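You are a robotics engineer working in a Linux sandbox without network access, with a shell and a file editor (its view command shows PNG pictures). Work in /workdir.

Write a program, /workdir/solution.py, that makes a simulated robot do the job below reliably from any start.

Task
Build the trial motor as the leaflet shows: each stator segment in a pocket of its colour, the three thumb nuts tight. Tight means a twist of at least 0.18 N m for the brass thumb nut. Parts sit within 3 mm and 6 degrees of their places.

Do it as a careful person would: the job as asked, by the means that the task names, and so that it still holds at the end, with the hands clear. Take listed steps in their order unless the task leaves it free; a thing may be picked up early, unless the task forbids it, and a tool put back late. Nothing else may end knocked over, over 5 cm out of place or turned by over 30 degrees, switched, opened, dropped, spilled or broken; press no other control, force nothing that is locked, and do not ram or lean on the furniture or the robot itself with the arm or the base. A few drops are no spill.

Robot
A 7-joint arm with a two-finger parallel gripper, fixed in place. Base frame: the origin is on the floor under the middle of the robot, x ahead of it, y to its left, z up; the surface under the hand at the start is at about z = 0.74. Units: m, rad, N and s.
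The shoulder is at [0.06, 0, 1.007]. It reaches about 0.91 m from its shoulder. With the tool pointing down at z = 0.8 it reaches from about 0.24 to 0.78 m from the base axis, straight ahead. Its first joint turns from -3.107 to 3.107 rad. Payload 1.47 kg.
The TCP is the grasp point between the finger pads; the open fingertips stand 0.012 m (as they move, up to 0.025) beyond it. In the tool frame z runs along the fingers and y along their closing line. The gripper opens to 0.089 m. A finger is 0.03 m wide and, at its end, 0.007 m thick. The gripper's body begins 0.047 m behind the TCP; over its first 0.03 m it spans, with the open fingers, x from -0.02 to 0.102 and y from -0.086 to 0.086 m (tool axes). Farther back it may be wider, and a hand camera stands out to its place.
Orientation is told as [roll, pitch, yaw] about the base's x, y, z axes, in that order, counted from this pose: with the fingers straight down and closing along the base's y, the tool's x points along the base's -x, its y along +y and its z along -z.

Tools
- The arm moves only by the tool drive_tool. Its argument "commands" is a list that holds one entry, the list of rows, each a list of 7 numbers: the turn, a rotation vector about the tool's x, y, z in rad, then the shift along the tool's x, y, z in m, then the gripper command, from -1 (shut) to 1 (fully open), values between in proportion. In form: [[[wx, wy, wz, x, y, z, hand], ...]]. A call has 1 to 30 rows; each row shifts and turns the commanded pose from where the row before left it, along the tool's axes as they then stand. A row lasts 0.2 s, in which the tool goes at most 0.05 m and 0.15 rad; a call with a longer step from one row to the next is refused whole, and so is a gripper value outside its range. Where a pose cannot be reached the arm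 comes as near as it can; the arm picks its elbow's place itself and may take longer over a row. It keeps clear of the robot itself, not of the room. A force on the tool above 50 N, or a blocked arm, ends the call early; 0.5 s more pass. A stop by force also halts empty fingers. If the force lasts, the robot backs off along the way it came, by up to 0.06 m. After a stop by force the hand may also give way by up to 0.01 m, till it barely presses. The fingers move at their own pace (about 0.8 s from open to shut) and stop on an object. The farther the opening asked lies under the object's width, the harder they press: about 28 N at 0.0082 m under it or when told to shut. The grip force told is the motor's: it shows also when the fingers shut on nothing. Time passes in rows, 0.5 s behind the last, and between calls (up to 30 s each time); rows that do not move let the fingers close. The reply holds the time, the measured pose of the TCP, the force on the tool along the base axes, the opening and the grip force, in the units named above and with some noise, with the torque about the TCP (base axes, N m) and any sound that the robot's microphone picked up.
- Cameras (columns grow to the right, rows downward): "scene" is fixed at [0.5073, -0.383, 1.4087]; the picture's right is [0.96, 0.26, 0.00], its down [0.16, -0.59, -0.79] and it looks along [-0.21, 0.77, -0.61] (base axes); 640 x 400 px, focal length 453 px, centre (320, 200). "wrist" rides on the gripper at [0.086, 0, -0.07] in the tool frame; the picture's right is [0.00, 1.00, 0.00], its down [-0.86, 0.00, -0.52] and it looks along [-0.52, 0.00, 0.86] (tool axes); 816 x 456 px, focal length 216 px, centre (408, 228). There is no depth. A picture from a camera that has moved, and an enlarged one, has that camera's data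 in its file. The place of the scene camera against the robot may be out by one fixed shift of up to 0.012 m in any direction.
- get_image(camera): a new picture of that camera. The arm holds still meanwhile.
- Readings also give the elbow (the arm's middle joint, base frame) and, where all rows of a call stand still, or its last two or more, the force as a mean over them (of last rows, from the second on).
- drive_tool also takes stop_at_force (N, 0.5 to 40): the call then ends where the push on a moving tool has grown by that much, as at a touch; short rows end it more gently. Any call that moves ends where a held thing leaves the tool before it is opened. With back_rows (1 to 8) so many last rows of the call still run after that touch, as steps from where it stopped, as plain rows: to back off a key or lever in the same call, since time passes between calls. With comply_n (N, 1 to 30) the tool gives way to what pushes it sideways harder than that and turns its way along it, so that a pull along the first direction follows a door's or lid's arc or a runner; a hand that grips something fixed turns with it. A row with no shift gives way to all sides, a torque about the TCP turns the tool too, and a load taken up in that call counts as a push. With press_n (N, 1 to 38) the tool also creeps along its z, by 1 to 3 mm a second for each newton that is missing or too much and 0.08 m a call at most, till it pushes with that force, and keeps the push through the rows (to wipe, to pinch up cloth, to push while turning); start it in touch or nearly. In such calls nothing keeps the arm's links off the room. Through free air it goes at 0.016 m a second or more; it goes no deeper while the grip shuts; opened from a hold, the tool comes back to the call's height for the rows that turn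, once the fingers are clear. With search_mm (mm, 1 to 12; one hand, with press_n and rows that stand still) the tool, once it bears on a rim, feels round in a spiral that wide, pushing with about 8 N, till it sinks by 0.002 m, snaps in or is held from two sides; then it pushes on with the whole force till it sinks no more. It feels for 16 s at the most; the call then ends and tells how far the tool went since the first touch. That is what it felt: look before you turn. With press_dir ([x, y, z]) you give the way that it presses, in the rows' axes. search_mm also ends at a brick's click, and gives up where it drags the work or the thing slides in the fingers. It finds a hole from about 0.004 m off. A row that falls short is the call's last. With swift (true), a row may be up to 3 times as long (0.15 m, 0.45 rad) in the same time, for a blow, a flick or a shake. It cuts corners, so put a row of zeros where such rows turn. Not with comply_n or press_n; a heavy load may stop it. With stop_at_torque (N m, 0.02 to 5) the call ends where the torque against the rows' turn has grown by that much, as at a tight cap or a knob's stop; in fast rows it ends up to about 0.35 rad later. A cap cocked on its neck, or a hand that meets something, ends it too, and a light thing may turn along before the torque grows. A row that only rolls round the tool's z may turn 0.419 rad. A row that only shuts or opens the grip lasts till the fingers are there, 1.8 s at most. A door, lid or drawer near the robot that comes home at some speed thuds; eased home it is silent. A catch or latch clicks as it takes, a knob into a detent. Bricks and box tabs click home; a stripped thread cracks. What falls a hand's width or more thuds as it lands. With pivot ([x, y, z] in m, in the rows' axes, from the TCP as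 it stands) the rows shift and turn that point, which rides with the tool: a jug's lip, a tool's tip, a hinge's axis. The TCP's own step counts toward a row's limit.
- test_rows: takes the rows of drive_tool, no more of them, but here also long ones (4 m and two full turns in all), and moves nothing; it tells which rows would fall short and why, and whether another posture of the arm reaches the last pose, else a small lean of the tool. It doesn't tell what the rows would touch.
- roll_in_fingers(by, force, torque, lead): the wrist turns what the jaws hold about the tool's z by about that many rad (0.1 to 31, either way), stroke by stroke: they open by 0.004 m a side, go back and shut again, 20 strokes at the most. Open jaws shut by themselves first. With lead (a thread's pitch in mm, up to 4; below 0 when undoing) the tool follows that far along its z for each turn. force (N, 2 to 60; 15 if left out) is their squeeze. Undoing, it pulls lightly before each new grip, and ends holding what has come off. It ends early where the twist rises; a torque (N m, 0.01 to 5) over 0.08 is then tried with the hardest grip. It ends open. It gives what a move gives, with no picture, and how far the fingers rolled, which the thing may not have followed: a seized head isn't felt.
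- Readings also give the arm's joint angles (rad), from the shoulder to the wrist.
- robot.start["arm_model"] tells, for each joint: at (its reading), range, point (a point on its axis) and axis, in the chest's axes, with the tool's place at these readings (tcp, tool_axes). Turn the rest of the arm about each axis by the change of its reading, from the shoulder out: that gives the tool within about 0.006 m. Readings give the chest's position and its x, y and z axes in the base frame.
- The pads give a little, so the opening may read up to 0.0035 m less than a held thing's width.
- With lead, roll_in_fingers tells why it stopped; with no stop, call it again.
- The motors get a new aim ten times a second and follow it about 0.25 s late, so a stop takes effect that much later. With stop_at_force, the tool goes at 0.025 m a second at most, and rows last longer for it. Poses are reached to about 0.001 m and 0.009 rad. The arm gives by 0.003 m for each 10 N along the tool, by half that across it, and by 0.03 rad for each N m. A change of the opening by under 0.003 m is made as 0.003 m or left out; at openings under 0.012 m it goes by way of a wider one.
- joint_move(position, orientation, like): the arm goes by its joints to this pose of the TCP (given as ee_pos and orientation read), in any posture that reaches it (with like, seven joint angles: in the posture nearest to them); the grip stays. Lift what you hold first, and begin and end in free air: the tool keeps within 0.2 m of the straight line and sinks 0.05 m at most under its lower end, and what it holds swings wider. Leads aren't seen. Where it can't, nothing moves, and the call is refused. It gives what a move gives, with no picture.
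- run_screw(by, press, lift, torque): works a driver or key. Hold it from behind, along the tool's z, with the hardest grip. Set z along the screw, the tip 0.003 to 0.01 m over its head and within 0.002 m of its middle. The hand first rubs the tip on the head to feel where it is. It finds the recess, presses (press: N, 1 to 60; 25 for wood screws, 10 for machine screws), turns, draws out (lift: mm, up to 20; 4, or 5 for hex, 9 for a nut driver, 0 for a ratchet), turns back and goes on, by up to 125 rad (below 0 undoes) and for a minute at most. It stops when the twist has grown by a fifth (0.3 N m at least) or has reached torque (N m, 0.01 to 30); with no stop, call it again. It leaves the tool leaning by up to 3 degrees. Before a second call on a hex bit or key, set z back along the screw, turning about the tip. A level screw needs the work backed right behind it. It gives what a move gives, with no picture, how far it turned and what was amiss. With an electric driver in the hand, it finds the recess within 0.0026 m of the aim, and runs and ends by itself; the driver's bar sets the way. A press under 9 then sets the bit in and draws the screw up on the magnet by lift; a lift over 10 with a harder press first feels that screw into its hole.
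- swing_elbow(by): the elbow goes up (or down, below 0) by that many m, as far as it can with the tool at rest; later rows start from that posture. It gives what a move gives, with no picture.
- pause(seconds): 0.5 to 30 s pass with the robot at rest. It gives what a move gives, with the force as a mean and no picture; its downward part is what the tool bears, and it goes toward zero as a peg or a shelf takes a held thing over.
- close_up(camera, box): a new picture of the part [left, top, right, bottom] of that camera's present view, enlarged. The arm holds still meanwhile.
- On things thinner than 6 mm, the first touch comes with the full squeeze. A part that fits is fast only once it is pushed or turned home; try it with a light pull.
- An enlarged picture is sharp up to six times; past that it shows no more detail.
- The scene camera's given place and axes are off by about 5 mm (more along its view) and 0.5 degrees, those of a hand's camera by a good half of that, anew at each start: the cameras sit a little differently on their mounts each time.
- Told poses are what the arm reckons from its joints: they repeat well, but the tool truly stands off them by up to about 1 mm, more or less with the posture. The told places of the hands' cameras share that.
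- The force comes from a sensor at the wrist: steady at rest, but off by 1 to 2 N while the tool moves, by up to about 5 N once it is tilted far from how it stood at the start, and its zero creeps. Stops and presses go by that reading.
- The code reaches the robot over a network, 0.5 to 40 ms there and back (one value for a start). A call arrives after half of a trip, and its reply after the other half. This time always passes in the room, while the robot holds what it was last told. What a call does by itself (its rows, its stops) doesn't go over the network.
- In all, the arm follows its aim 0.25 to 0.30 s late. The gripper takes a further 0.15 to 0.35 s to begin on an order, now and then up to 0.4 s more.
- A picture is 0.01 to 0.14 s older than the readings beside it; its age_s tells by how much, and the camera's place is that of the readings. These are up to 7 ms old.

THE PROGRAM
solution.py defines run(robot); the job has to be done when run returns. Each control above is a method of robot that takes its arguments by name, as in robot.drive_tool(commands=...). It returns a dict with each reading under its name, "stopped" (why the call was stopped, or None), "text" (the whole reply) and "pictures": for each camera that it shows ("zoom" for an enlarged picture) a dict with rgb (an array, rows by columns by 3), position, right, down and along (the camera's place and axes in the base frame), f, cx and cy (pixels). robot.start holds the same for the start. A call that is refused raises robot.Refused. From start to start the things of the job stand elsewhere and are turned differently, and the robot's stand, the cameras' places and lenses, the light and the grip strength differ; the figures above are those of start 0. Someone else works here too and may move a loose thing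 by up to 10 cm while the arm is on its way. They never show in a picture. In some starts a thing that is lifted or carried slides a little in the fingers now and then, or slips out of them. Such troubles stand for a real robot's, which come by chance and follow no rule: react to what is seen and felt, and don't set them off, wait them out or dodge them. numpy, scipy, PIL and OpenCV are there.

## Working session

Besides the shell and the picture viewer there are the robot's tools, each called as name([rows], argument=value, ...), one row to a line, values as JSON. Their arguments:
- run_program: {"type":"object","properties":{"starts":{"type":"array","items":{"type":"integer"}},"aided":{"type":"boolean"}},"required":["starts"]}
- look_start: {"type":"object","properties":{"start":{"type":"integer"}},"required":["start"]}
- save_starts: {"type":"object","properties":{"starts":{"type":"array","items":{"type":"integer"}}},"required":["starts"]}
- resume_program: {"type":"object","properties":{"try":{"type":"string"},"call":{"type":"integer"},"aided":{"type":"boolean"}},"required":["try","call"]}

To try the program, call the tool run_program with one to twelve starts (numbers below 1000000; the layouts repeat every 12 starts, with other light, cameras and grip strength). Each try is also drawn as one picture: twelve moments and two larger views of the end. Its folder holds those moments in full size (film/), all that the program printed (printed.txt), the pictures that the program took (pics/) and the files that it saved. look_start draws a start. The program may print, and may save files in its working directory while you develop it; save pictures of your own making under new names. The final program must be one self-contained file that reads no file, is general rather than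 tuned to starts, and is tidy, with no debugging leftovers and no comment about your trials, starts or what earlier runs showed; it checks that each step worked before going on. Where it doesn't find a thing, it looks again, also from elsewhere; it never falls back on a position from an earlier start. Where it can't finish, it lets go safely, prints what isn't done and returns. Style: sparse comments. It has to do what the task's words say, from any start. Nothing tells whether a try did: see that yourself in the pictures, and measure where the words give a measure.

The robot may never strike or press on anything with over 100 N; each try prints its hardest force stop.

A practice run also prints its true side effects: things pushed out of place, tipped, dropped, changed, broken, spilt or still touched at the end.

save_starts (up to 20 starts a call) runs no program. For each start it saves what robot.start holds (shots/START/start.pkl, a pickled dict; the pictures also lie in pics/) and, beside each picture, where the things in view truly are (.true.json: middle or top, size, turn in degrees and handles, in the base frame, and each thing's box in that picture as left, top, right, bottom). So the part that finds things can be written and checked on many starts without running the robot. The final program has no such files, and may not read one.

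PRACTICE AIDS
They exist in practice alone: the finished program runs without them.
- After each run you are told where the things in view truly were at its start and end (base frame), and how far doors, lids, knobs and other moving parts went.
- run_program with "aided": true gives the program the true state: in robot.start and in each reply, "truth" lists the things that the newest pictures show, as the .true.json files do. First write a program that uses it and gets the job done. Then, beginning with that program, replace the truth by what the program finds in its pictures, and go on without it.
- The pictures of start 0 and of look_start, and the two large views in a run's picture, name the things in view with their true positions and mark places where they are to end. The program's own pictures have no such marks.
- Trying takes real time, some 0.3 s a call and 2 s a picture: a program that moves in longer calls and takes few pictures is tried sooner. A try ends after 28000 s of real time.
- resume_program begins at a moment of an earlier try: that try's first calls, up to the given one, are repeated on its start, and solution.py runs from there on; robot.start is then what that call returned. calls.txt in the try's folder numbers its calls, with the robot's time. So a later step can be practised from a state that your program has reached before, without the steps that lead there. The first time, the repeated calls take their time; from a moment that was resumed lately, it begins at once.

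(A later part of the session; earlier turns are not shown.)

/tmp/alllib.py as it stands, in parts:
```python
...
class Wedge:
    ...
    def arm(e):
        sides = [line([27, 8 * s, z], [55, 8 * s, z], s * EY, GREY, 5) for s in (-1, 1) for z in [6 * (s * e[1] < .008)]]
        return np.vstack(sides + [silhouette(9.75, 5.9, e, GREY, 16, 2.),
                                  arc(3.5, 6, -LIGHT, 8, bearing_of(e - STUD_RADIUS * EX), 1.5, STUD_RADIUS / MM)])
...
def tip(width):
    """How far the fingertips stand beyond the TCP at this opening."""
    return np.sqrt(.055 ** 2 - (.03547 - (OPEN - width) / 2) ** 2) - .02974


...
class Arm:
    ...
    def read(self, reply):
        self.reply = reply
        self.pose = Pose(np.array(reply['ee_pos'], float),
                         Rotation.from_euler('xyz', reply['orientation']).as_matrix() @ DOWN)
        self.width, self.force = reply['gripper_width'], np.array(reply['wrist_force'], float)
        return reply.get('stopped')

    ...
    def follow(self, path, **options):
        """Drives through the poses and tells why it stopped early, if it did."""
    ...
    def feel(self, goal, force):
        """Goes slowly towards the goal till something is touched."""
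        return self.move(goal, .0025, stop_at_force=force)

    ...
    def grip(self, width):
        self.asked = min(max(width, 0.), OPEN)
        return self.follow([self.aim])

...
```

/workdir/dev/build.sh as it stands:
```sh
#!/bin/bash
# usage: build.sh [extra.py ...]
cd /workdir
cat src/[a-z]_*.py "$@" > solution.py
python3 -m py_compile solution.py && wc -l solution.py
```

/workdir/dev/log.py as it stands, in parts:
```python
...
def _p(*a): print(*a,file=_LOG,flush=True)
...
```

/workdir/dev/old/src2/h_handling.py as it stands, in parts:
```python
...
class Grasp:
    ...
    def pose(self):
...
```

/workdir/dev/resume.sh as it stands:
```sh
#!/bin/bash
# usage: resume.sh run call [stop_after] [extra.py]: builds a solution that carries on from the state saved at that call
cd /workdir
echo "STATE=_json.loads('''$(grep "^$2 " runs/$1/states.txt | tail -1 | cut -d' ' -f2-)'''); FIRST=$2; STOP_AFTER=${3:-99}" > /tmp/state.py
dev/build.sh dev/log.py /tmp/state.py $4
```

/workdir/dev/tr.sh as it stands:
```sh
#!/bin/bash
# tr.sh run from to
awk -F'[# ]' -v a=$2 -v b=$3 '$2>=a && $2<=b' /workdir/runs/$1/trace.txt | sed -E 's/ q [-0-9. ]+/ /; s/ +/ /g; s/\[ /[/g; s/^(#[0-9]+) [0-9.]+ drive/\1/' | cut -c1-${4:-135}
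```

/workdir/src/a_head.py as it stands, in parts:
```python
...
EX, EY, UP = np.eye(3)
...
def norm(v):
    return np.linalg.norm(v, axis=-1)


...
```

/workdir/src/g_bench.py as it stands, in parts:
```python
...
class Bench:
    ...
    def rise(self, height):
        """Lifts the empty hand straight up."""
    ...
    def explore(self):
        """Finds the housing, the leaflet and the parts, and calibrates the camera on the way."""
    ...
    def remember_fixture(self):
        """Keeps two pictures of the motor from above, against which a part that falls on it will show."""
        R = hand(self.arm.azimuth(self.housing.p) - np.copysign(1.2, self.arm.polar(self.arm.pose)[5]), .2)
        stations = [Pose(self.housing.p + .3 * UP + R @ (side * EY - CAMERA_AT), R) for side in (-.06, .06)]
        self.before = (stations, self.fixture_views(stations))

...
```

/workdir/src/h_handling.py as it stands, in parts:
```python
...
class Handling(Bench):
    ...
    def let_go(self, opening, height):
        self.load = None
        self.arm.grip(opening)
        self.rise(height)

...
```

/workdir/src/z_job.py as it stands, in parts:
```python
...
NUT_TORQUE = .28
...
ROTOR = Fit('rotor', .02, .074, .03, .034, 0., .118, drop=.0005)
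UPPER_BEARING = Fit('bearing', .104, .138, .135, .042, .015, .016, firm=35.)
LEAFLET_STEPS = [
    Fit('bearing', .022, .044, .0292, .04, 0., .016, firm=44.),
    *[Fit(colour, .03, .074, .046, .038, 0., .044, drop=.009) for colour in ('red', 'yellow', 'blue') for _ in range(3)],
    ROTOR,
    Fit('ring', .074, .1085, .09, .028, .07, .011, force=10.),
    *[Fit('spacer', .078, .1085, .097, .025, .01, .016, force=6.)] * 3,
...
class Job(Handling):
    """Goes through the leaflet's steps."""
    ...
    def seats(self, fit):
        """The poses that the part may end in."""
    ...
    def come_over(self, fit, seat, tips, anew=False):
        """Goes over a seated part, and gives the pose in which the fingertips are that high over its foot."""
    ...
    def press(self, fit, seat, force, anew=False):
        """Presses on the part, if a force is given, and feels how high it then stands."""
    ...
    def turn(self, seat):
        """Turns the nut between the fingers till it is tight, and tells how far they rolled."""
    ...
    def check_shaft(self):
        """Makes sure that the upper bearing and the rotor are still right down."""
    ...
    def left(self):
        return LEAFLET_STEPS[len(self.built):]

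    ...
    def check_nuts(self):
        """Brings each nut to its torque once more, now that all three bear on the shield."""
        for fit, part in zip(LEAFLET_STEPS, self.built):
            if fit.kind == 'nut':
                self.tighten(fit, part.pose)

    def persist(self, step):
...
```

```bash
cd /workdir; cut -c1-170 runs/055_start1050/log.txt; dev/tr.sh 055_start1050 551 584 125; grep -n -m1 -A14 -- '---- shield' runs/033_start41/log.txt | cut -c1-130;  grep -n "press proud\|push left\| foot " runs/033_start41/log.txt | tail -12 | cut -c1-100
```

```text
#549 t1092 press proud 7.4 rotor 0N
   !! #556 drive_tool stopped in row 1: the force on the tool passed its limit at 50 N (the readings are from after the stop); the c
#557 t1104 push left 12.4 w0.0
#560 t1107 press proud 7.2 rotor 44N
#564 t1115 press proud 23.2 bearing 0N
#577 t1134 push left 12.2 w0.0
#580 t1138 press proud 7.1 rotor 44N
cpu 0
#551 6 [378.3 448.9 961.6] [0. -0.1 165.2] F [-0.1 0. 0.1] T [-1. -3. 0.] w0.0 g22 
#552 26 [378.4 449. 909.9] [0. -0.2 165.2] F [-0.2 -0.1 0.2] T [4. -2. 0.] w0.0 g23 stopped in row 23: the force on the tool 
#553 1 [378. 448.8 909.8] [-0.3 0. 165.1] F [0.1 -0.3 5.9] T [1. -3. 0.] w0.0 g23 
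#554 1 [377.9 448.7 909.8] [-0.5 0.1 165.2] F [-0.5 -1. 11.4] T [3. -3. 0.] w0.0 g22 
#555 1 [378.3 449.2 909.8] [-0.7 0.3 165.2] F [-2.9 -4.2 23.6] T [-3. -4. 1.] w0.0 g22 
#556 1 [378. 449.1 909.9] [-0.8 0.3 165.2] F [0. -0.1 0. ] T [1. -1. 0.] w0.0 g22 stopped in row 1: the force on the tool pas
#557 1 [377.7 447.9 910. ] [-0.3 -0.2 165.2] F [-0.1 -0.2 0.1] T [1. 1. -1.] w0.0 g23 
#558 2 [377.9 448.6 914.7] [-0.4 -0.2 165.2] F [-0.1 -0.4 -0.2] T [4. -1. -1.] w0.0 g22 
#559 7 [378.1 448.2 909.8] [-0.3 -0.2 165.2] F [-0.1 -0.1 0. ] T [1. -2. 0.] w0.0 g22 stopped in row 4: the force on the tool
#560 4 [378. 448.6 970.3] [0. 0. 165.2] F [0. -0.1 -0.1] T [0. -1. 0.] w0.0 g22 
#561 1 [378.1 448.5 970.1] [0. 0. 165.2] F [-0.1 -0.1 -0.1] T [1. -4. 0.] w14.8 g0 
#562 9 [378. 449.2 924.1] [0.1 -0.1 179.9] F [0. 0. 0.1] T [-1. -1. 0.] w14.8 g0 
#563 18 [377.9 448.4 908.5] [0.1 -0.1 179.8] F [-0.3 -0.7 0. ] T [3. -3. 0.] w14.8 g0 stopped in row 8: the force on the tool
#564 4 [377.9 449. 968.8] [0. -0.1 179.9] F [-0.2 -0.1 -0.2] T [0. -3. -1.] w14.8 g0 
#565 1 [377.9 449. 968.9] [0. -0.1 179.9] F [-0.1 -0.2 -0.2] T [1. -2. 0.] w0.0 g22 
#566 19 [377.6 449.1 962.1] [0.2 0. -89.9] F [0. 0. -0.2] T [-1. -1. 0.] w0.0 g23 
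#567 26 [378.2 449.4 909.7] [0.2 0. -89.9] F [-0.2 -0.1 0.4] T [-1. -3. -1.] w0.0 g23 stopped in row 24: the force on the too
#568 1 [378.1 449.3 909.6] [0.4 0.2 -90. ] F [0.3 -0.3 5.7] T [0. -7. -1.] w0.0 g22 
#569 1 [377.7 449.1 909.6] [0.6 0.4 -89.9] F [-1.3 -1.8 12.9] T [-1. -1. -1.] w0.0 g21 
#570 1 [377.5 449.1 909.6] [0.7 0.6 -89.9] F [-1.6 -1.7 16.5] T [-4. -1. -1.] w0.0 g22 
#571 1 [377.5 449.2 909.6] [0.9 0.8 -89.9] F [-2.2 -2.7 22. ] T [-6. 5. -1.] w0.0 g21 
#572 1 [377.3 448.9 909.5] [1.1 1.1 -89.8] F [-2.3 -1.7 26.7] T [-2. 6. -3.] w0.0 g22 
#573 1 [377.2 448.8 909.5] [1.2 1.3 -89.8] F [-3. -2.2 32.5] T [-3. 7. -3.] w0.0 g22 
#574 1 [377.1 448.6 909.5] [1.5 1.5 -89.8] F [-2.9 -3.4 38. ] T [-1. 7. -1.] w0.0 g22 
#575 1 [377. 448.4 909.6] [1.6 1.7 -89.8] F [-3.6 -3.9 42.6] T [-3. 10. -1.] w0.0 g22 
#576 1 [376.9 448.3 909.5] [1.7 1.8 -89.8] F [-3.3 -2.7 43.2] T [0. 6. -2.] w0.0 g22 
#577 4 [377.1 448.3 909.8] [0.2 -0.1 -89.9] F [-0.2 -0.8 0.9] T [3. 1. 0.] w0.0 g23 
#578 2 [377.3 448.5 914.6] [0.2 0. -89.9] F [-0.1 -0.2 -0.4] T [3. -2. -1.] w0.0 g23 
#579 7 [377.1 448.4 909.7] [0.2 0. -89.9] F [-0.2 -0.4 0.6] T [0. 0. -1.] w0.0 g22 stopped in row 5: the force on the tool ch
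#580 5 [377.4 448.6 969.9] [0.2 0. -89.9] F [-0.1 -0.2 -0.3] T [2. -2. -1.] w0.0 g23 
#581 13 [367.6 357. 955.1] [-0.1 11.5 -56.7] F [-0.3 -0.1 -0.1] T [0. -4. -1.] w88.9 g0 
#582 2 [366.7 357.5 954. ] [-0.1 11.5 -56.7] F [0. -0.1 0. ] T [2. 0. -1.] w88.9 g0 
#584 10 [466.4 423.3 953.3] [-0.1 11.5 -56.7] F [-0.2 -0.3 -0.3] T [4. -3. -2.] w88.9 g0 
137:#411 ---- shield
138-#413 t735 notice shi66(702,340) | 5
139-#413 t735 approach shi66(702,340) lean 0.35 tw 0.0 cost 0.7 open 60 suits 0 rights () 
140-#417 t742 take w43.2 F[ 0.  -0.9 -1.5] q[-0.3  0.3 -0.2]
141-#421 t752 put_down shi100(644,373) q[-0.2  0.3 -0.2]
142-#423 t754 notice shi54(645,374) | 5
143-#423 t754 approach shi54(645,374) lean 0.00 tw 0.0 cost 0.0 open 60 suits 1 rights () 
144-#428 t762 take w43.2 F[-0.1 -0.7 -1.9] q[-0.2  0.2 -0.1]
145-#430 t765 measure_load  0.80>0.83 d[-0.2  0.  -0.2] r[ 0.  -0.1 -0.2] w43.2 
146-#432 t771 foot 95.0 F[ 0.3 -0.5 -1.1]
147-#435 t774 inspect shield 0.66 high -0.2 
148-#438 ---- bearing
149-#440 t783 notice bea90(254,397) | 4
150-#440 t783 approach bea90(254,397) lean 0.00 tw -1.3 cost 0.0 open 48 suits 1 rights () 
151-#446 t792 take w31.2 F[-0.1 -0.1 -1.3] q[ 0.2 -0.1 -1.2]
135:#406 t724 foot 80.0 F[ 0.2 -0.7 -0.9]
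146:#432 t771 foot 95.0 F[ 0.3 -0.5 -1.1]
153:#451 t800 foot 131.9 F[-0.4 -1.3  0.2]
154:#464 t810 push left -0.6 w30.7
155:#479 t828 push left 21.7 w14.8
156:#482 t832 press proud 17.7
158:#495 t847 push left 21.0 w14.8
159:#498 t851 press proud 17.0
160:#513 t868 push left 20.3 w14.8
161:#516 t872 press proud 16.0
163:#530 t889 push left 18.3 w15.1
164:#533 t893 press proud 14.4
```

```bash
cd /workdir; cat > dev/x1.py <<'EOF'
def _tr(s,tag):
    s.robot.close_up(camera='wrist',box=[200,100,616,400])
    _p(tag,'; '.join('%s %s tilt %s'%(t['name'][-10:],np.array(t['centre'])*1e3,t['tilt']) for t in s.robot.truth if any(k in t['name'] for k in('rotor','bearing','shield','nut')) and norm((np.array(t['centre'])-s.housing.p)[:2])<.1))
def _build(s):
    s.explore()
    _tr(s,'start')
    for i in range(9):
        r=s.robot.roll_in_fingers(by=2.5, force=15., torque=NUT_TORQUE, lead=1.)
        _tr(s,'%d'%i)
        if 'rose' in (r['stopped'] or ''): break
    raise SystemExit
Job.build=_build
EOF
echo "STATE=_json.loads('''$(grep "^518 " runs/051_start1050/states.txt | tail -1 | cut -d' ' -f2-)'''); FIRST=537" > /tmp/state.py; dev/build.sh dev/log.py /tmp/state.py dev/x1.py; sed -n 534,542p runs/051_start1050/calls.txt | cut -c1-200
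```

```text
2095 solution.py
534 963.3 s roll_in_fingers
535 964.3 s drive_tool
536 1013.8 s roll_in_fingers
537 1014.8 s drive_tool
538 1073.0 s roll_in_fingers
539 1073.7 s drive_tool
540 1075.3 s drive_tool
541 1075.3 s close_up
542 1078.2 s drive_tool
```

resume_program(try="051_start1050", call=537, aided=true)

```text
start 1050: the program ran to its end; ended at 1119 s after 11 calls; force stops 0; side effects: none; picture: runs/056_start1050/film.png
truly, at the start (base frame, m): trial motor housing middle [0.378, 0.449, 0.794], turned -45.0 degrees; red stator segment middle [0.221, 0.427, 0.762], turned -35.0 degrees; yellow stator segment middle [0.294, 0.251, 0.762], turned -129.0 degrees; blue stator segment middle [0.015, 0.661, 0.762], turned -30.0 degrees; red stator segment middle [0.333, 0.675, 0.762], turned 76.0 degrees; yellow stator segment middle [0.175, 0.39, 0.762], turned -96.0 degrees; blue stator segment middle [0.445, 0.589, 0.762], turned 31.0 degrees; red stator segment middle [0.16, 0.811, 0.762], turned 131.0 degrees; yellow stator segment middle [0.258, 0.725, 0.762], turned 5.0 degrees; blue stator segment middle [0.484, 0.542, 0.762], turned -9.0 degrees; motor bearing middle [0.281, 0.346, 0.748], turned -173.0 degrees; motor bearing middle [0.16, 0.53, 0.748], turned 113.0 degrees; magnet rotor middle [0.788, 0.199, 0.764], turned -119.0 degrees; terminal ring middle [0.431, 0.208, 0.749], turned -177.0 degrees; three-armed end shield middle [0.573, 0.37, 0.749], turned -73.0 degrees; white spacer middle [0.724, 0.355, 0.748], turned -71.0 degrees
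truly, at the end (base frame, m): trial motor housing middle [0.378, 0.449, 0.794], turned -45.0 degrees; red stator segment middle [0.407, 0.479, 0.792], turned -45.0 degrees; blue stator segment middle [0.419, 0.453, 0.792], turned -85.0 degrees; yellow stator segment middle [0.412, 0.425, 0.792], turned -125.0 degrees; red stator segment middle [0.389, 0.41, 0.792], turned -165.0 degrees; yellow stator segment middle [0.342, 0.432, 0.792], turned 115.0 degrees; blue stator segment middle [0.361, 0.412, 0.792], turned 155.0 degrees; motor bearing middle [0.378, 0.448, 0.859], turned -157.0 degrees; magnet rotor middle [0.379, 0.449, 0.826], turned -116.0 degrees; terminal ring middle [0.37, 0.441, 0.823], turned -165.0 degrees; three-armed end shield middle [0.39, 0.445, 0.843], turned -45.0 degrees; white spacer middle [0.417, 0.394, 0.826], turned -38.0 degrees; white spacer middle [0.406, 0.51, 0.827], turned -44.0 degrees; white spacer middle [0.312, 0.443, 0.827], turned 41.0 degrees; brass thumb nut middle [0.551, 0.099, 0.748], turned 129.0 degrees; brass thumb nut middle [0.644, 0.186, 0.748], turned -109.0 degrees
```

```bash
cd /workdir; cut -c1-220 runs/056_start1050/log.txt; ls runs/051_start1050/pics | tr '\n' ' ' | tail -c 500
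```

```text
start or bearing [378. 450. 852.] tilt 0; gnet rotor [378. 449. 819.] tilt 0; end shield [390. 445. 843.] tilt 0
   roll 2.496 3 [416.7 394.  872.5]
0 or bearing [378. 450. 852.] tilt 0; gnet rotor [378. 449. 819.] tilt 0; end shield [390. 445. 843.] tilt 0
   roll 2.496 2 [416.6 393.5 872.2]
1 or bearing [378. 450. 852.] tilt 0; gnet rotor [378. 449. 819.] tilt 0; end shield [390. 445. 843.] tilt 0
   roll 2.496 3 [416.4 394.  872.4]
2 or bearing [378. 450. 852.] tilt 0; gnet rotor [378. 449. 819.] tilt 0; end shield [390. 445. 843.] tilt 0
   roll 2.496 2 [416.4 394.1 872.1]
3 or bearing [378. 450. 852.] tilt 0; gnet rotor [378. 449. 819.] tilt 0; end shield [390. 445. 843.] tilt 0
   !! #547 roll_in_fingers the twist at the wrist rose to the torque asked for
   roll 1.606 3 [417.  393.6 871.5]
4 or bearing [378. 448. 859.] tilt 2; gnet rotor [379. 449. 826.] tilt 3; end shield [390. 445. 843.] tilt 1
cpu 0
 519_zoom.png 526_zoom.json 526_zoom.png 562_zoom.json 562_zoom.png 567_zoom.json 567_zoom.png 569_zoom.json 569_zoom.png 579_zoom.json 579_zoom.png 593_zoom.json 593_zoom.png 595_zoom.json 595_zoom.png 597_zoom.json 597_zoom.png 599_zoom.json 599_zoom.png 605_zoom.json 605_zoom.png 618_zoom.json 618_zoom.png 620_zoom.json 620_zoom.png 622_zoom.json 622_zoom.png 624_zoom.json 624_zoom.png 630_zoom.json 630_zoom.png 646_zoom.json 646_zoom.png 648_zoom.json 648_zoom.png 650_zoom.json 650_zoom.png 
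```

```bash
cd /workdir; cat > dev/x1.py <<'EOF'
def _tr(s,tag):
    s.robot.close_up(camera='wrist',box=[200,100,616,400])
    _p(tag,'; '.join('%s %s t%s y%s'%(t['name'][-6:],np.array(t['centre'])*1e3,t['tilt'],t['yaw']) for t in s.robot.truth if any(k in t['name'] for k in('rotor','bearing','shield','nut','ring')) and norm((np.array(t['centre'])-s.housing.p)[:2])<.1))
def _build(s):
    s.explore()
    _tr(s,'start')
    r=s.robot.roll_in_fingers(by=9.5, force=15., torque=NUT_TORQUE, lead=1.)
    _tr(s,'near')
    for tq in (.04,.08,.12,.16,.2,.24,.28):
        r=s.robot.roll_in_fingers(by=4., force=15., torque=tq, lead=1.)
        _tr(s,'%.2f'%tq)
        if tq in (.04,.12): _p(r['text'][:600])
    raise SystemExit
Job.build=_build
EOF
dev/build.sh dev/log.py /tmp/state.py dev/x1.py
```

```text
2097 solution.py
```

resume_program(try="051_start1050", call=537, aided=true)

```text
start 1050: the program ran to its end; ended at 1159 s after 17 calls; force stops 0; side effects: none; picture: runs/057_start1050/film.png
truly, at the start (base frame, m): trial motor housing middle [0.378, 0.449, 0.794], turned -45.0 degrees; red stator segment middle [0.221, 0.427, 0.762], turned -35.0 degrees; yellow stator segment middle [0.294, 0.251, 0.762], turned -129.0 degrees; blue stator segment middle [0.015, 0.661, 0.762], turned -30.0 degrees; red stator segment middle [0.333, 0.675, 0.762], turned 76.0 degrees; yellow stator segment middle [0.175, 0.39, 0.762], turned -96.0 degrees; blue stator segment middle [0.445, 0.589, 0.762], turned 31.0 degrees; red stator segment middle [0.16, 0.811, 0.762], turned 131.0 degrees; yellow stator segment middle [0.258, 0.725, 0.762], turned 5.0 degrees; blue stator segment middle [0.484, 0.542, 0.762], turned -9.0 degrees; motor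 bearing middle [0.281, 0.346, 0.748], turned -173.0 degrees; motor bearing middle [0.16, 0.53, 0.748], turned 113.0 degrees; magnet rotor middle [0.788, 0.199, 0.764], turned -119.0 degrees; terminal ring middle [0.431, 0.208, 0.749], turned -177.0 degrees; three-armed end shield middle [0.573, 0.37, 0.749], turned -73.0 degrees; white spacer middle [0.724, 0.355, 0.748], turned -71.0 degrees
truly, at the end (base frame, m): trial motor housing middle [0.378, 0.449, 0.794], turned -45.0 degrees; red stator segment middle [0.407, 0.479, 0.792], turned -45.0 degrees; yellow stator segment middle [0.382, 0.49, 0.792], turned -5.0 degrees; blue stator segment middle [0.419, 0.453, 0.792], turned -85.0 degrees; yellow stator segment middle [0.412, 0.425, 0.792], turned -125.0 degrees; blue stator segment middle [0.355, 0.483, 0.792], turned 35.0 degrees; red stator segment middle [0.389, 0.41, 0.792], turned -165.0 degrees; motor bearing middle [0.378, 0.449, 0.852], turned 173.0 degrees; magnet rotor middle [0.378, 0.449, 0.819], turned -147.0 degrees; terminal ring middle [0.37, 0.44, 0.823], turned -165.0 degrees; three-armed end shield middle [0.39, 0.446, 0.843], turned -45.0 degrees; white spacer middle [0.417, 0.394, 0.826], turned -38.0 degrees; white spacer middle [0.406, 0.51, 0.826], turned -44.0 degrees; brass thumb nut middle [0.551, 0.099, 0.748], turned 129.0 degrees; brass thumb nut middle [0.644, 0.186, 0.748], turned -109.0 degrees; brass thumb nut middle [0.417, 0.394, 0.848], turned -70.0 degrees
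```

```bash
cd /workdir; cut -c1-250 runs/057_start1050/log.txt
```

```text
start earing [378. 450. 852.] t0 y-179.0;  rotor [378. 449. 819.] t0 y-140.0; l ring [370. 441. 822.] t0 y-165.0; shield [390. 445. 843.] t0 y-45.0
   roll 9.495 4 [416.5 393.5 872.1]
near earing [378. 450. 852.] t0 y-179.0;  rotor [378. 449. 819.] t0 y-140.0; l ring [370. 441. 822.] t0 y-165.0; shield [390. 445. 843.] t0 y-45.0
   !! #541 roll_in_fingers the twist at the wrist rose to the torque asked for
   roll 0.384 2 [416.5 393.6 872.2]
0.04 earing [378. 450. 852.] t0 y-179.0;  rotor [378. 449. 819.] t0 y-140.0; l ring [370. 441. 822.] t0 y-165.0; shield [390. 445. 843.] t0 y-45.0
t: 1076.2
ee_pos: [0.4165, 0.3936, 0.8722]
orientation: [0.002, 0.005, -2.201]
wrist_force: [-0.2, -0.1, -0.1]
mean force: [-0.11, -0.14, -0.08]
ft_torque: [0.0, -0.03, 0.0]
gripper_width: 0.0387
gripper_force: 0.0
joint angles: [0.506, 0.319, 0.356, 1.939, -0.141, 0.901, -0.007]
elbow: [0.1732, 0.083, 1.2701]
chest position: [-0.0001, 0.0, 1.0071]
chest axes: [[1.0, 0.0, 0.0], [0.0, 1.0, 0.0], [0.0, 0.0, 1.0]]
fingers rolled: 0.384
strokes: 2
stopped: the twist at the wrist rose to the torque asked for
   !! #543 roll_in_fingers the twist at the wrist rose to the torque asked for
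   roll 0.925 2 [416.7 393.9 872.1]
0.08 earing [378. 449. 852.] t0 y173.0;  rotor [378. 449. 819.] t0 y-147.0; l ring [370. 441. 823.] t0 y-165.0; shield [390. 446. 843.] t0 y-45.0; mb nut [417. 394. 848.] t0 y13.0
   !! #545 roll_in_fingers the twist at the wrist rose to the torque asked for
   roll 0.646 2 [416.5 393.6 872. ]
0.12 earing [378. 449. 852.] t0 y173.0;  rotor [378. 449. 819.] t0 y-147.0; l ring [370. 441. 823.] t0 y-165.0; shield [390. 446. 843.] t0 y-45.0; mb nut [417. 394. 848.] t0 y-31.0
t: 1108.5
ee_pos: [0.4165, 0.3936, 0.872]
orientation: [0.011, 0.007, -1.812]
wrist_force: [-0.1, -0.1, -0.1]
mean force: [-0.11, -0.11, -0.11]
ft_torque: [0.01, -0.01, 0.0]
gripper_width: 0.0387
gripper_force: 0.0
joint angles: [0.456, 0.325, 0.414, 1.944, -0.173, 0.895, -0.374]
elbow: [0.175, 0.0798, 1.2691]
chest position: [-0.0001, 0.0, 1.0071]
chest axes: [[1.0, 0.0, 0.0], [0.0, 1.0, 0.0], [0.0, 0.0, 1.0]]
fingers rolled: 0.646
strokes: 2
stopped: the twist at the wrist rose to the torque asked for
   !! #547 roll_in_fingers the twist at the wrist rose to the torque asked for
   roll 0.017 2 [416.4 393.6 872.1]
0.16 earing [378. 449. 852.] t0 y173.0;  rotor [378. 449. 819.] t0 y-147.0; l ring [370. 441. 823.] t0 y-165.0; shield [390. 446. 843.] t0 y-45.0; mb nut [417. 394. 848.] t0 y-41.0
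   !! #549 roll_in_fingers the twist at the wrist rose to the torque asked for
   roll 0.017 2 [416.3 393.7 872.1]
0.20 earing [378. 449. 852.] t0 y173.0;  rotor [378. 449. 819.] t0 y-147.0; l ring [370. 441. 823.] t0 y-165.0; shield [390. 446. 843.] t0 y-45.0; mb nut [417. 394. 848.] t0 y-50.0
   !! #551 roll_in_fingers the twist at the wrist rose to the torque asked for
   roll 0.017 2 [416.3 393.8 872.1]
0.24 earing [378. 449. 852.] t0 y173.0;  rotor [378. 449. 819.] t0 y-147.0; l ring [370. 441. 823.] t0 y-165.0; shield [390. 446. 843.] t0 y-45.0
   !! #553 roll_in_fingers the twist at the wrist rose to the torque asked for
   roll 0.017 2 [416.4 393.9 872.1]
0.28 earing [378. 449. 852.] t0 y173.0;  rotor [378. 449. 819.] t0 y-147.0; l ring [370. 440. 823.] t0 y-165.0; shield [390. 446. 843.] t0 y-45.0
cpu 0
```

```bash
cd /workdir; cat > dev/x2.py <<'EOF'
def _tr(s,tag):
    s.robot.close_up(camera='wrist',box=[200,100,616,400])
    _p('TR',tag,'; '.join('%s %s t%s y%s'%(t['name'][-6:],np.array(t['centre'])*1e3,t['tilt'],t['yaw']) for t in s.robot.truth if any(k in t['name'] for k in('rotor','shield','ring')) and norm((np.array(t['centre'])-s.housing.p)[:2])<.1))
_turn=Job.turn
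def _t2(s,*a,**k):
    _tr(s,'before'); r=_turn(s,*a,**k); _tr(s,'after '); return r
Job.turn=_t2
EOF
cat > dev/x1.py <<'EOF'
exec(open('/dev/null').read())
def _build(s):
    global NUT_TORQUE
    s.explore()
    NUT_TORQUE=.04
    fit=s.left[0]
    s.seat=min(s.seats(fit),key=lambda p:norm(p.p-s.arm.pose.p))
    s.loose=[p for p in s.loose if norm(p.pose.p[:2]-[.5,.065])>.02]
    s.turn(s.seat); s.let_go(fit.release,.07)
    while s.left:
        s.remember_fixture()
        s.persist(s.mount_part)
    NUT_TORQUE=.28
    s.check_nuts(); s.check_nuts(); s.check_shaft()
    raise SystemExit
Job.build=_build
EOF
sed -i 1d dev/x1.py; dev/build.sh dev/log.py /tmp/state.py dev/x2.py dev/x1.py
```

```text
2105 solution.py
```

resume_program(try="051_start1050", call=537, aided=true)

```text
start 1050: the program ran to its end; ended at 1711 s after 154 calls; force stops 0; side effects: none; picture: runs/058_start1050/film.png
truly, at the start (base frame, m): trial motor housing middle [0.378, 0.449, 0.794], turned -45.0 degrees; red stator segment middle [0.221, 0.427, 0.762], turned -35.0 degrees; yellow stator segment middle [0.294, 0.251, 0.762], turned -129.0 degrees; blue stator segment middle [0.015, 0.661, 0.762], turned -30.0 degrees; red stator segment middle [0.333, 0.675, 0.762], turned 76.0 degrees; yellow stator segment middle [0.175, 0.39, 0.762], turned -96.0 degrees; blue stator segment middle [0.445, 0.589, 0.762], turned 31.0 degrees; red stator segment middle [0.16, 0.811, 0.762], turned 131.0 degrees; yellow stator segment middle [0.258, 0.725, 0.762], turned 5.0 degrees; blue stator segment middle [0.484, 0.542, 0.762], turned -9.0 degrees; motor bearing middle [0.281, 0.346, 0.748], turned -173.0 degrees; motor bearing middle [0.16, 0.53, 0.748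], turned 113.0 degrees; magnet rotor middle [0.788, 0.199, 0.764], turned -119.0 degrees; terminal ring middle [0.431, 0.208, 0.749], turned -177.0 degrees; three-armed end shield middle [0.573, 0.37, 0.749], turned -73.0 degrees; white spacer middle [0.724, 0.355, 0.748], turned -71.0 degrees
truly, at the end (base frame, m): trial motor housing middle [0.378, 0.449, 0.794], turned -45.0 degrees; red stator segment middle [0.407, 0.479, 0.792], turned -45.0 degrees; yellow stator segment middle [0.382, 0.49, 0.792], turned -5.0 degrees; blue stator segment middle [0.419, 0.453, 0.792], turned -85.0 degrees; red stator segment middle [0.34, 0.459, 0.792], turned 75.0 degrees; yellow stator segment middle [0.412, 0.425, 0.792], turned -125.0 degrees; blue stator segment middle [0.355, 0.483, 0.792], turned 35.0 degrees; red stator segment middle [0.389, 0.41, 0.792], turned -165.0 degrees; yellow stator segment middle [0.342, 0.432, 0.792], turned 115.0 degrees; blue stator segment middle [0.361, 0.412, 0.792], turned 155.0 degrees; motor bearing middle [0.378, 0.449, 0.852], turned -178.0 degrees; magnet rotor middle [0.378, 0.449, 0.819], turned -138.0 degrees; terminal ring middle [0.37, 0.44, 0.822], turned -165.0 degrees; three-armed end shield middle [0.391, 0.445, 0.843], turned -44.0 degrees; white spacer middle [0.417, 0.394, 0.826], turned -37.0 degrees; white spacer middle [0.312, 0.443, 0.826], turned 41.0 degrees
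```

```bash
cd /workdir; grep -E "^TR|roll|inspect|press|RAISES" runs/058_start1050/log.txt | grep -v '!!' | cut -c1-170
```

```text
TR before earing [378. 450. 852.] t0 y-179.0;  rotor [378. 449. 819.] t0 y-140.0; l ring [370. 441. 822.] t0 y-165.0; shield [390. 445. 843.] t0 y-45.0
   roll 1.222 3 [416.5 393.9 873.1]
TR after  earing [378. 450. 852.] t0 y-179.0;  rotor [378. 449. 819.] t0 y-140.0; l ring [370. 441. 822.] t0 y-165.0; shield [390. 445. 843.] t0 y-45.0
#551 t1053 inspect nut 0.86 high 1.7 
TR before earing [378. 450. 852.] t0 y-179.0;  rotor [378. 449. 819.] t0 y-140.0; l ring [370. 441. 822.] t0 y-165.0; shield [390. 445. 843.] t0 y-45.0
   roll 0.489 2 [311.9 442.5 877.6]
TR after  earing [378. 450. 852.] t0 y-179.0;  rotor [378. 449. 819.] t0 y-140.0; l ring [370. 441. 822.] t0 y-165.0; shield [390. 445. 843.] t0 y-45.0
#576 t1100 inspect nut 0.91 high 5.3 true-est [-0.2  0.6  6.1] yaw -90.0 tilt 0
TR before earing [378. 450. 852.] t0 y-179.0;  rotor [378. 449. 819.] t0 y-140.0; l ring [370. 441. 822.] t0 y-165.0; shield [390. 445. 843.] t0 y-45.0
   roll 6.65 4 [310.9 443.4 869.1]
TR after  earing [378. 449. 852.] t0 y-178.0;  rotor [378. 449. 819.] t0 y-138.0; l ring [370. 441. 822.] t0 y-165.0; shield [390. 445. 843.] t0 y-45.0
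#585 t1150 inspect nut 0.88 high 4.0 true-est [-0.2  0.6  4.1] yaw -156.0 tilt 0
TR before earing [378. 449. 852.] t0 y-178.0;  rotor [378. 449. 819.] t0 y-138.0; l ring [370. 441. 822.] t0 y-165.0; shield [390. 445. 843.] t0 y-45.0
   roll 13.003 7 [311.5 442.5 869.4]
   roll 13.003 6 [311.6 443.2 870.9]
   roll 1.292 3 [312.  442.7 872.8]
TR after  earing [378. 449. 852.] t0 y-178.0;  rotor [378. 449. 819.] t0 y-138.0; l ring [370. 440. 822.] t0 y-165.0; shield [390. 445. 843.] t0 y-45.0
#602 t1312 inspect nut 0.92 high -0.3 true-est [-0.2  0.6  0.1] yaw 27.0 tilt 0
TR before earing [378. 449. 852.] t0 y-178.0;  rotor [378. 449. 819.] t0 y-138.0; l ring [370. 440. 822.] t0 y-165.0; shield [390. 445. 843.] t0 y-45.0
   roll 13.003 7 [405.8 509.6 876.2]
   roll 13.003 6 [406.5 509.7 870.3]
   roll 10.42 6 [406.6 509.5 871.3]
TR after  earing [378. 449. 852.] t0 y-178.0;  rotor [378. 449. 819.] t0 y-138.0; l ring [370. 440. 822.] t0 y-165.0; shield [390. 445. 843.] t0 y-45.0
#633 t1514 inspect nut 0.85 high -0.5 true-est [1.3 0.3 0.1] yaw -97.0 tilt 0
TR before earing [378. 449. 852.] t0 y-178.0;  rotor [378. 449. 819.] t0 y-138.0; l ring [370. 440. 822.] t0 y-165.0; shield [390. 445. 843.] t0 y-45.0
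   roll 10.751 6 [416.4 393.9 869. ]
TR after  earing [378. 449. 852.] t0 y-178.0;  rotor [378. 449. 819.] t0 y-138.0; l ring [370. 440. 823.] t0 y-165.0; shield [391. 445. 843.] t0 y-44.0
TR before earing [378. 449. 852.] t0 y-178.0;  rotor [378. 449. 819.] t0 y-138.0; l ring [370. 440. 823.] t0 y-165.0; shield [391. 445. 843.] t0 y-44.0
   roll 1.606 3 [311.6 443.  870.9]
TR after  earing [378. 449. 852.] t0 y-178.0;  rotor [378. 449. 819.] t0 y-138.0; l ring [370. 440. 822.] t0 y-165.0; shield [391. 445. 843.] t0 y-44.0
TR before earing [378. 449. 852.] t0 y-178.0;  rotor [378. 449. 819.] t0 y-138.0; l ring [370. 440. 822.] t0 y-165.0; shield [391. 445. 843.] t0 y-44.0
   roll 0.349 2 [406.8 509.9 870.8]
TR after  earing [378. 449. 852.] t0 y-178.0;  rotor [378. 449. 819.] t0 y-138.0; l ring [370. 440. 822.] t0 y-165.0; shield [391. 445. 843.] t0 y-44.0
TR before earing [378. 449. 852.] t0 y-178.0;  rotor [378. 449. 819.] t0 y-138.0; l ring [370. 440. 822.] t0 y-165.0; shield [391. 445. 843.] t0 y-44.0
   roll 0.524 2 [416.4 394.3 870.3]
TR after  earing [378. 449. 852.] t0 y-178.0;  rotor [378. 449. 819.] t0 y-138.0; l ring [370. 440. 822.] t0 y-165.0; shield [391. 445. 843.] t0 y-44.0
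TR before earing [378. 449. 852.] t0 y-178.0;  rotor [378. 449. 819.] t0 y-138.0; l ring [370. 440. 822.] t0 y-165.0; shield [391. 445. 843.] t0 y-44.0
   roll 0.017 2 [310.8 443.  870.3]
TR after  earing [378. 449. 852.] t0 y-178.0;  rotor [378. 449. 819.] t0 y-138.0; l ring [370. 440. 822.] t0 y-165.0; shield [391. 445. 843.] t0 y-44.0
TR before earing [378. 449. 852.] t0 y-178.0;  rotor [378. 449. 819.] t0 y-138.0; l ring [370. 440. 822.] t0 y-165.0; shield [391. 445. 843.] t0 y-44.0
   roll 0.297 2 [406.6 509.9 870.6]
TR after  earing [378. 449. 852.] t0 y-178.0;  rotor [378. 449. 819.] t0 y-138.0; l ring [370. 440. 822.] t0 y-165.0; shield [391. 445. 843.] t0 y-44.0
#687 t1701 inspect bearing 0.58 high -0.3 true-est [ 0.1  0.3 -0.1] yaw -178.0 tilt 0
#691 t1711 press proud -0.1 rotor 0N
```

```bash
cd /workdir; cat > dev/x1.py <<'EOF'
def _build(s):
    s.explore(); arm=s.arm
    rotor, bearing = (s.built[LEAFLET_STEPS.index(fit)].pose for fit in (ROTOR, UPPER_BEARING))
    _tr(s,'start')
    for mm in (2,4):
        level=s.come_over(ROTOR,rotor,ROTOR.top)
        arm.feel(level+-.005*UP,4)
        st=arm.follow([arm.aim]*5,press_n=30,search_mm=mm)
        _p('search',mm,st,(arm.pose.p-level.p)*1e3,arm.force,[l for l in arm.reply['text'].split('\n')[12:]])
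        s.rise(.06); _tr(s,'after')
        if s.press(ROTOR,rotor,35)<.002: break
    _tr(s,'end')
    raise SystemExit
Job.build=_build
EOF
dev/resume.sh 051_start1050 545 99 "dev/x2.py dev/x1.py"
```

```text
2104 solution.py
```

resume_program(try="051_start1050", call=545, aided=true)

```text
start 1050: the program ran to its end; ended at 1174 s after 45 calls; force stops 0; side effects: none; picture: runs/059_start1050/film.png
truly, at the start (base frame, m): trial motor housing middle [0.378, 0.449, 0.794], turned -45.0 degrees; red stator segment middle [0.221, 0.427, 0.762], turned -35.0 degrees; yellow stator segment middle [0.294, 0.251, 0.762], turned -129.0 degrees; blue stator segment middle [0.015, 0.661, 0.762], turned -30.0 degrees; red stator segment middle [0.333, 0.675, 0.762], turned 76.0 degrees; yellow stator segment middle [0.175, 0.39, 0.762], turned -96.0 degrees; blue stator segment middle [0.445, 0.589, 0.762], turned 31.0 degrees; red stator segment middle [0.16, 0.811, 0.762], turned 131.0 degrees; yellow stator segment middle [0.258, 0.725, 0.762], turned 5.0 degrees; blue stator segment middle [0.484, 0.542, 0.762], turned -9.0 degrees; motor bearing middle [0.281, 0.346, 0.748], turned -173.0 degrees; motor bearing middle [0.16, 0.53, 0.748], turned 113.0 degrees; magnet rotor middle [0.788, 0.199, 0.764], turned -119.0 degrees; terminal ring middle [0.431, 0.208, 0.749], turned -177.0 degrees; three-armed end shield middle [0.573, 0.37, 0.749], turned -73.0 degrees; white spacer middle [0.724, 0.355, 0.748], turned -71.0 degrees
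truly, at the end (base frame, m): trial motor housing middle [0.378, 0.449, 0.794], turned -45.0 degrees; red stator segment middle [0.407, 0.479, 0.792], turned -45.0 degrees; yellow stator segment middle [0.382, 0.49, 0.792], turned -5.0 degrees; blue stator segment middle [0.419, 0.453, 0.792], turned -85.0 degrees; yellow stator segment middle [0.412, 0.425, 0.792], turned -125.0 degrees; red stator segment middle [0.389, 0.41, 0.792], turned -165.0 degrees; yellow stator segment middle [0.342, 0.432, 0.792], turned 115.0 degrees; blue stator segment middle [0.361, 0.412, 0.792], turned 155.0 degrees; motor bearing middle [0.378, 0.447, 0.859], turned -160.0 degrees; magnet rotor middle [0.379, 0.449, 0.826], turned -123.0 degrees; terminal ring middle [0.37, 0.44, 0.823], turned -165.0 degrees; three-armed end shield middle [0.39, 0.445, 0.844], turned -45.0 degrees; white spacer middle [0.406, 0.51, 0.828], turned -45.0 degrees; brass thumb nut middle [0.551, 0.099, 0.748], turned 129.0 degrees; brass thumb nut middle [0.644, 0.186, 0.748], turned -109.0 degrees; brass thumb nut middle [0.417, 0.394, 0.848], turned -74.0 degrees
```

```bash
cd /workdir; d=$(ls -d runs/*_start1050 | tail -1); echo $d; cut -c1-330 $d/log.txt
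```

```text
runs/059_start1050
TR start earing [378. 448. 858.] t3 y-163.0;  rotor [379. 449. 826.] t3 y-123.0; l ring [370. 441. 823.] t1 y-165.0; shield [390. 445. 843.] t1 y-45.0
search 2 None [1.  1.3 7.3] [-1.  -1.5  7. ] ['chest position: [-0.0002, -0.0001, 1.0071]', 'chest axes: [[1.0, 0.0, 0.0001], [0.0, 1.0, 0.0001], [-0.0001, -0.0001, 1.0]]']
TR after earing [378. 448. 859.] t4 y-163.0;  rotor [379. 449. 826.] t3 y-123.0; l ring [370. 440. 823.] t1 y-165.0; shield [390. 445. 843.] t1 y-45.0
#565 t1125 push left 12.2 w0.0
#568 t1129 press proud 7.3 rotor 35N
search 4 None [ 2.5 -3.3  7. ] [-1.4  1.6  7.9] ['chest position: [0.0001, -0.0001, 1.007]', 'chest axes: [[1.0, 0.0, 0.0001], [0.0, 1.0, 0.0001], [-0.0001, -0.0001, 1.0]]']
TR after earing [378. 447. 859.] t4 y-160.0;  rotor [379. 449. 826.] t4 y-123.0; l ring [370. 440. 823.] t1 y-165.0; shield [390. 445. 844.] t1 y-45.0
#586 t1170 push left 12.2 w0.0
#589 t1174 press proud 7.2 rotor 35N
TR end earing [378. 447. 859.] t4 y-160.0;  rotor [379. 449. 826.] t4 y-123.0; l ring [370. 440. 823.] t1 y-165.0; shield [390. 445. 844.] t1 y-45.0
cpu 0
```

```bash
cd /workdir; cat > dev/x1.py <<'EOF'
def _build(s):
    s.explore(); arm=s.arm
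    rotor, bearing = (s.built[LEAFLET_STEPS.index(fit)].pose for fit in (ROTOR, UPPER_BEARING))
    _tr(s,'start')
    hold=replace(ROTOR,pusher=.03)
    for k in range(3):
        goal=s.come_over(hold,rotor,.11,k>0)+(tip(.012)-tip(.03))*UP
        st=arm.feel(goal,4); arm.grip(0); _p('grip',st,arm.width,arm.force); _tr(s,'gripped')
        arm.feel(goal+.002*UP,15); _p('lift',arm.force); _tr(s,'lifted')
        st=arm.feel(goal+-.007*UP,15); _p('down',(arm.pose.p-goal.p)*1e3,arm.force); _tr(s,'down')
        s.let_go(.03,.06)
    s.press(ROTOR,rotor,35)
    _tr(s,'end')
    raise SystemExit
Job.build=_build
EOF
dev/resume.sh 051_start1050 545 99 "dev/x2.py dev/x1.py"
```

```text
2105 solution.py
```

resume_program(try="051_start1050", call=545, aided=true)

```text
start 1050: the program ran to its end; ended at 1159 s after 56 calls; force stops 0; side effects: none; picture: runs/060_start1050/film.png
truly, at the start (base frame, m): trial motor housing middle [0.378, 0.449, 0.794], turned -45.0 degrees; red stator segment middle [0.221, 0.427, 0.762], turned -35.0 degrees; yellow stator segment middle [0.294, 0.251, 0.762], turned -129.0 degrees; blue stator segment middle [0.015, 0.661, 0.762], turned -30.0 degrees; red stator segment middle [0.333, 0.675, 0.762], turned 76.0 degrees; yellow stator segment middle [0.175, 0.39, 0.762], turned -96.0 degrees; blue stator segment middle [0.445, 0.589, 0.762], turned 31.0 degrees; red stator segment middle [0.16, 0.811, 0.762], turned 131.0 degrees; yellow stator segment middle [0.258, 0.725, 0.762], turned 5.0 degrees; blue stator segment middle [0.484, 0.542, 0.762], turned -9.0 degrees; motor bearing middle [0.281, 0.346, 0.748], turned -173.0 degrees; motor bearing middle [0.16, 0.53, 0.748], turned 113.0 degrees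; magnet rotor middle [0.788, 0.199, 0.764], turned -119.0 degrees; terminal ring middle [0.431, 0.208, 0.749], turned -177.0 degrees; three-armed end shield middle [0.573, 0.37, 0.749], turned -73.0 degrees; white spacer middle [0.724, 0.355, 0.748], turned -71.0 degrees
truly, at the end (base frame, m): trial motor housing middle [0.378, 0.449, 0.794], turned -45.0 degrees; red stator segment middle [0.407, 0.479, 0.792], turned -45.0 degrees; yellow stator segment middle [0.382, 0.49, 0.792], turned -5.0 degrees; blue stator segment middle [0.419, 0.453, 0.792], turned -85.0 degrees; yellow stator segment middle [0.412, 0.425, 0.792], turned -125.0 degrees; red stator segment middle [0.389, 0.41, 0.792], turned -165.0 degrees; yellow stator segment middle [0.342, 0.432, 0.792], turned 115.0 degrees; blue stator segment middle [0.361, 0.412, 0.792], turned 155.0 degrees; motor bearing middle [0.378, 0.449, 0.852], turned -163.0 degrees; magnet rotor middle [0.379, 0.449, 0.819], turned -123.0 degrees; terminal ring middle [0.37, 0.44, 0.823], turned -165.0 degrees; three-armed end shield middle [0.39, 0.445, 0.843], turned -45.0 degrees; white spacer middle [0.406, 0.51, 0.827], turned -44.0 degrees; brass thumb nut middle [0.551, 0.099, 0.748], turned 129.0 degrees; brass thumb nut middle [0.644, 0.186, 0.748], turned -109.0 degrees; brass thumb nut middle [0.417, 0.394, 0.848], turned -74.0 degrees
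```

```bash
cd /workdir; d=$(ls -d runs/*_start1050 | tail -1); echo $d; sed 's/; l ring.*//' $d/log.txt | cut -c1-130
```

```text
runs/060_start1050
TR start earing [378. 448. 858.] t3 y-163.0;  rotor [379. 449. 826.] t3 y-123.0
grip None 0.012 [0.3 0.1 0.1]
TR gripped earing [379. 450. 859.] t2 y-163.0;  rotor [379. 451. 827.] t2 y-123.0
lift [ 0.1 -0.5 -5.9]
TR lifted earing [378. 449. 857.] t1 y-163.0;  rotor [378. 449. 825.] t0 y-123.0
down [-0.1  0.3 -7. ] [-0.6 -0.9  0. ]
TR down earing [378. 449. 852.] t1 y-163.0;  rotor [378. 449. 820.] t0 y-123.0
grip None 0.012 [-0.4 -0.2 -0.1]
TR gripped earing [378. 450. 852.] t1 y-163.0;  rotor [378. 449. 820.] t0 y-123.0
lift [-0.1  0.2 -4.2]
TR lifted earing [378. 449. 852.] t1 y-163.0;  rotor [378. 449. 820.] t0 y-123.0
down [ 0.6  0.8 -1.8] [-2.1 -2.4  8. ]
TR down earing [378. 450. 852.] t1 y-163.0;  rotor [379. 450. 819.] t0 y-123.0
grip None 0.012 [0.1 0.1 0.2]
TR gripped earing [378. 449. 852.] t1 y-163.0;  rotor [378. 449. 819.] t0 y-123.0
lift [ 0.5  0.4 -2.1]
TR lifted earing [378. 449. 852.] t1 y-163.0;  rotor [378. 449. 819.] t0 y-123.0
down [ 0.5  1.  -0.3] [-2.8 -4.2 10.8]
TR down earing [379. 450. 852.] t1 y-163.0;  rotor [379. 450. 819.] t0 y-123.0
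#597 t1155 push left 4.8 w0.0
#600 t1159 press proud 0.0 rotor 35N
TR end earing [378. 449. 852.] t1 y-163.0;  rotor [379. 449. 819.] t0 y-123.0
cpu 1
```

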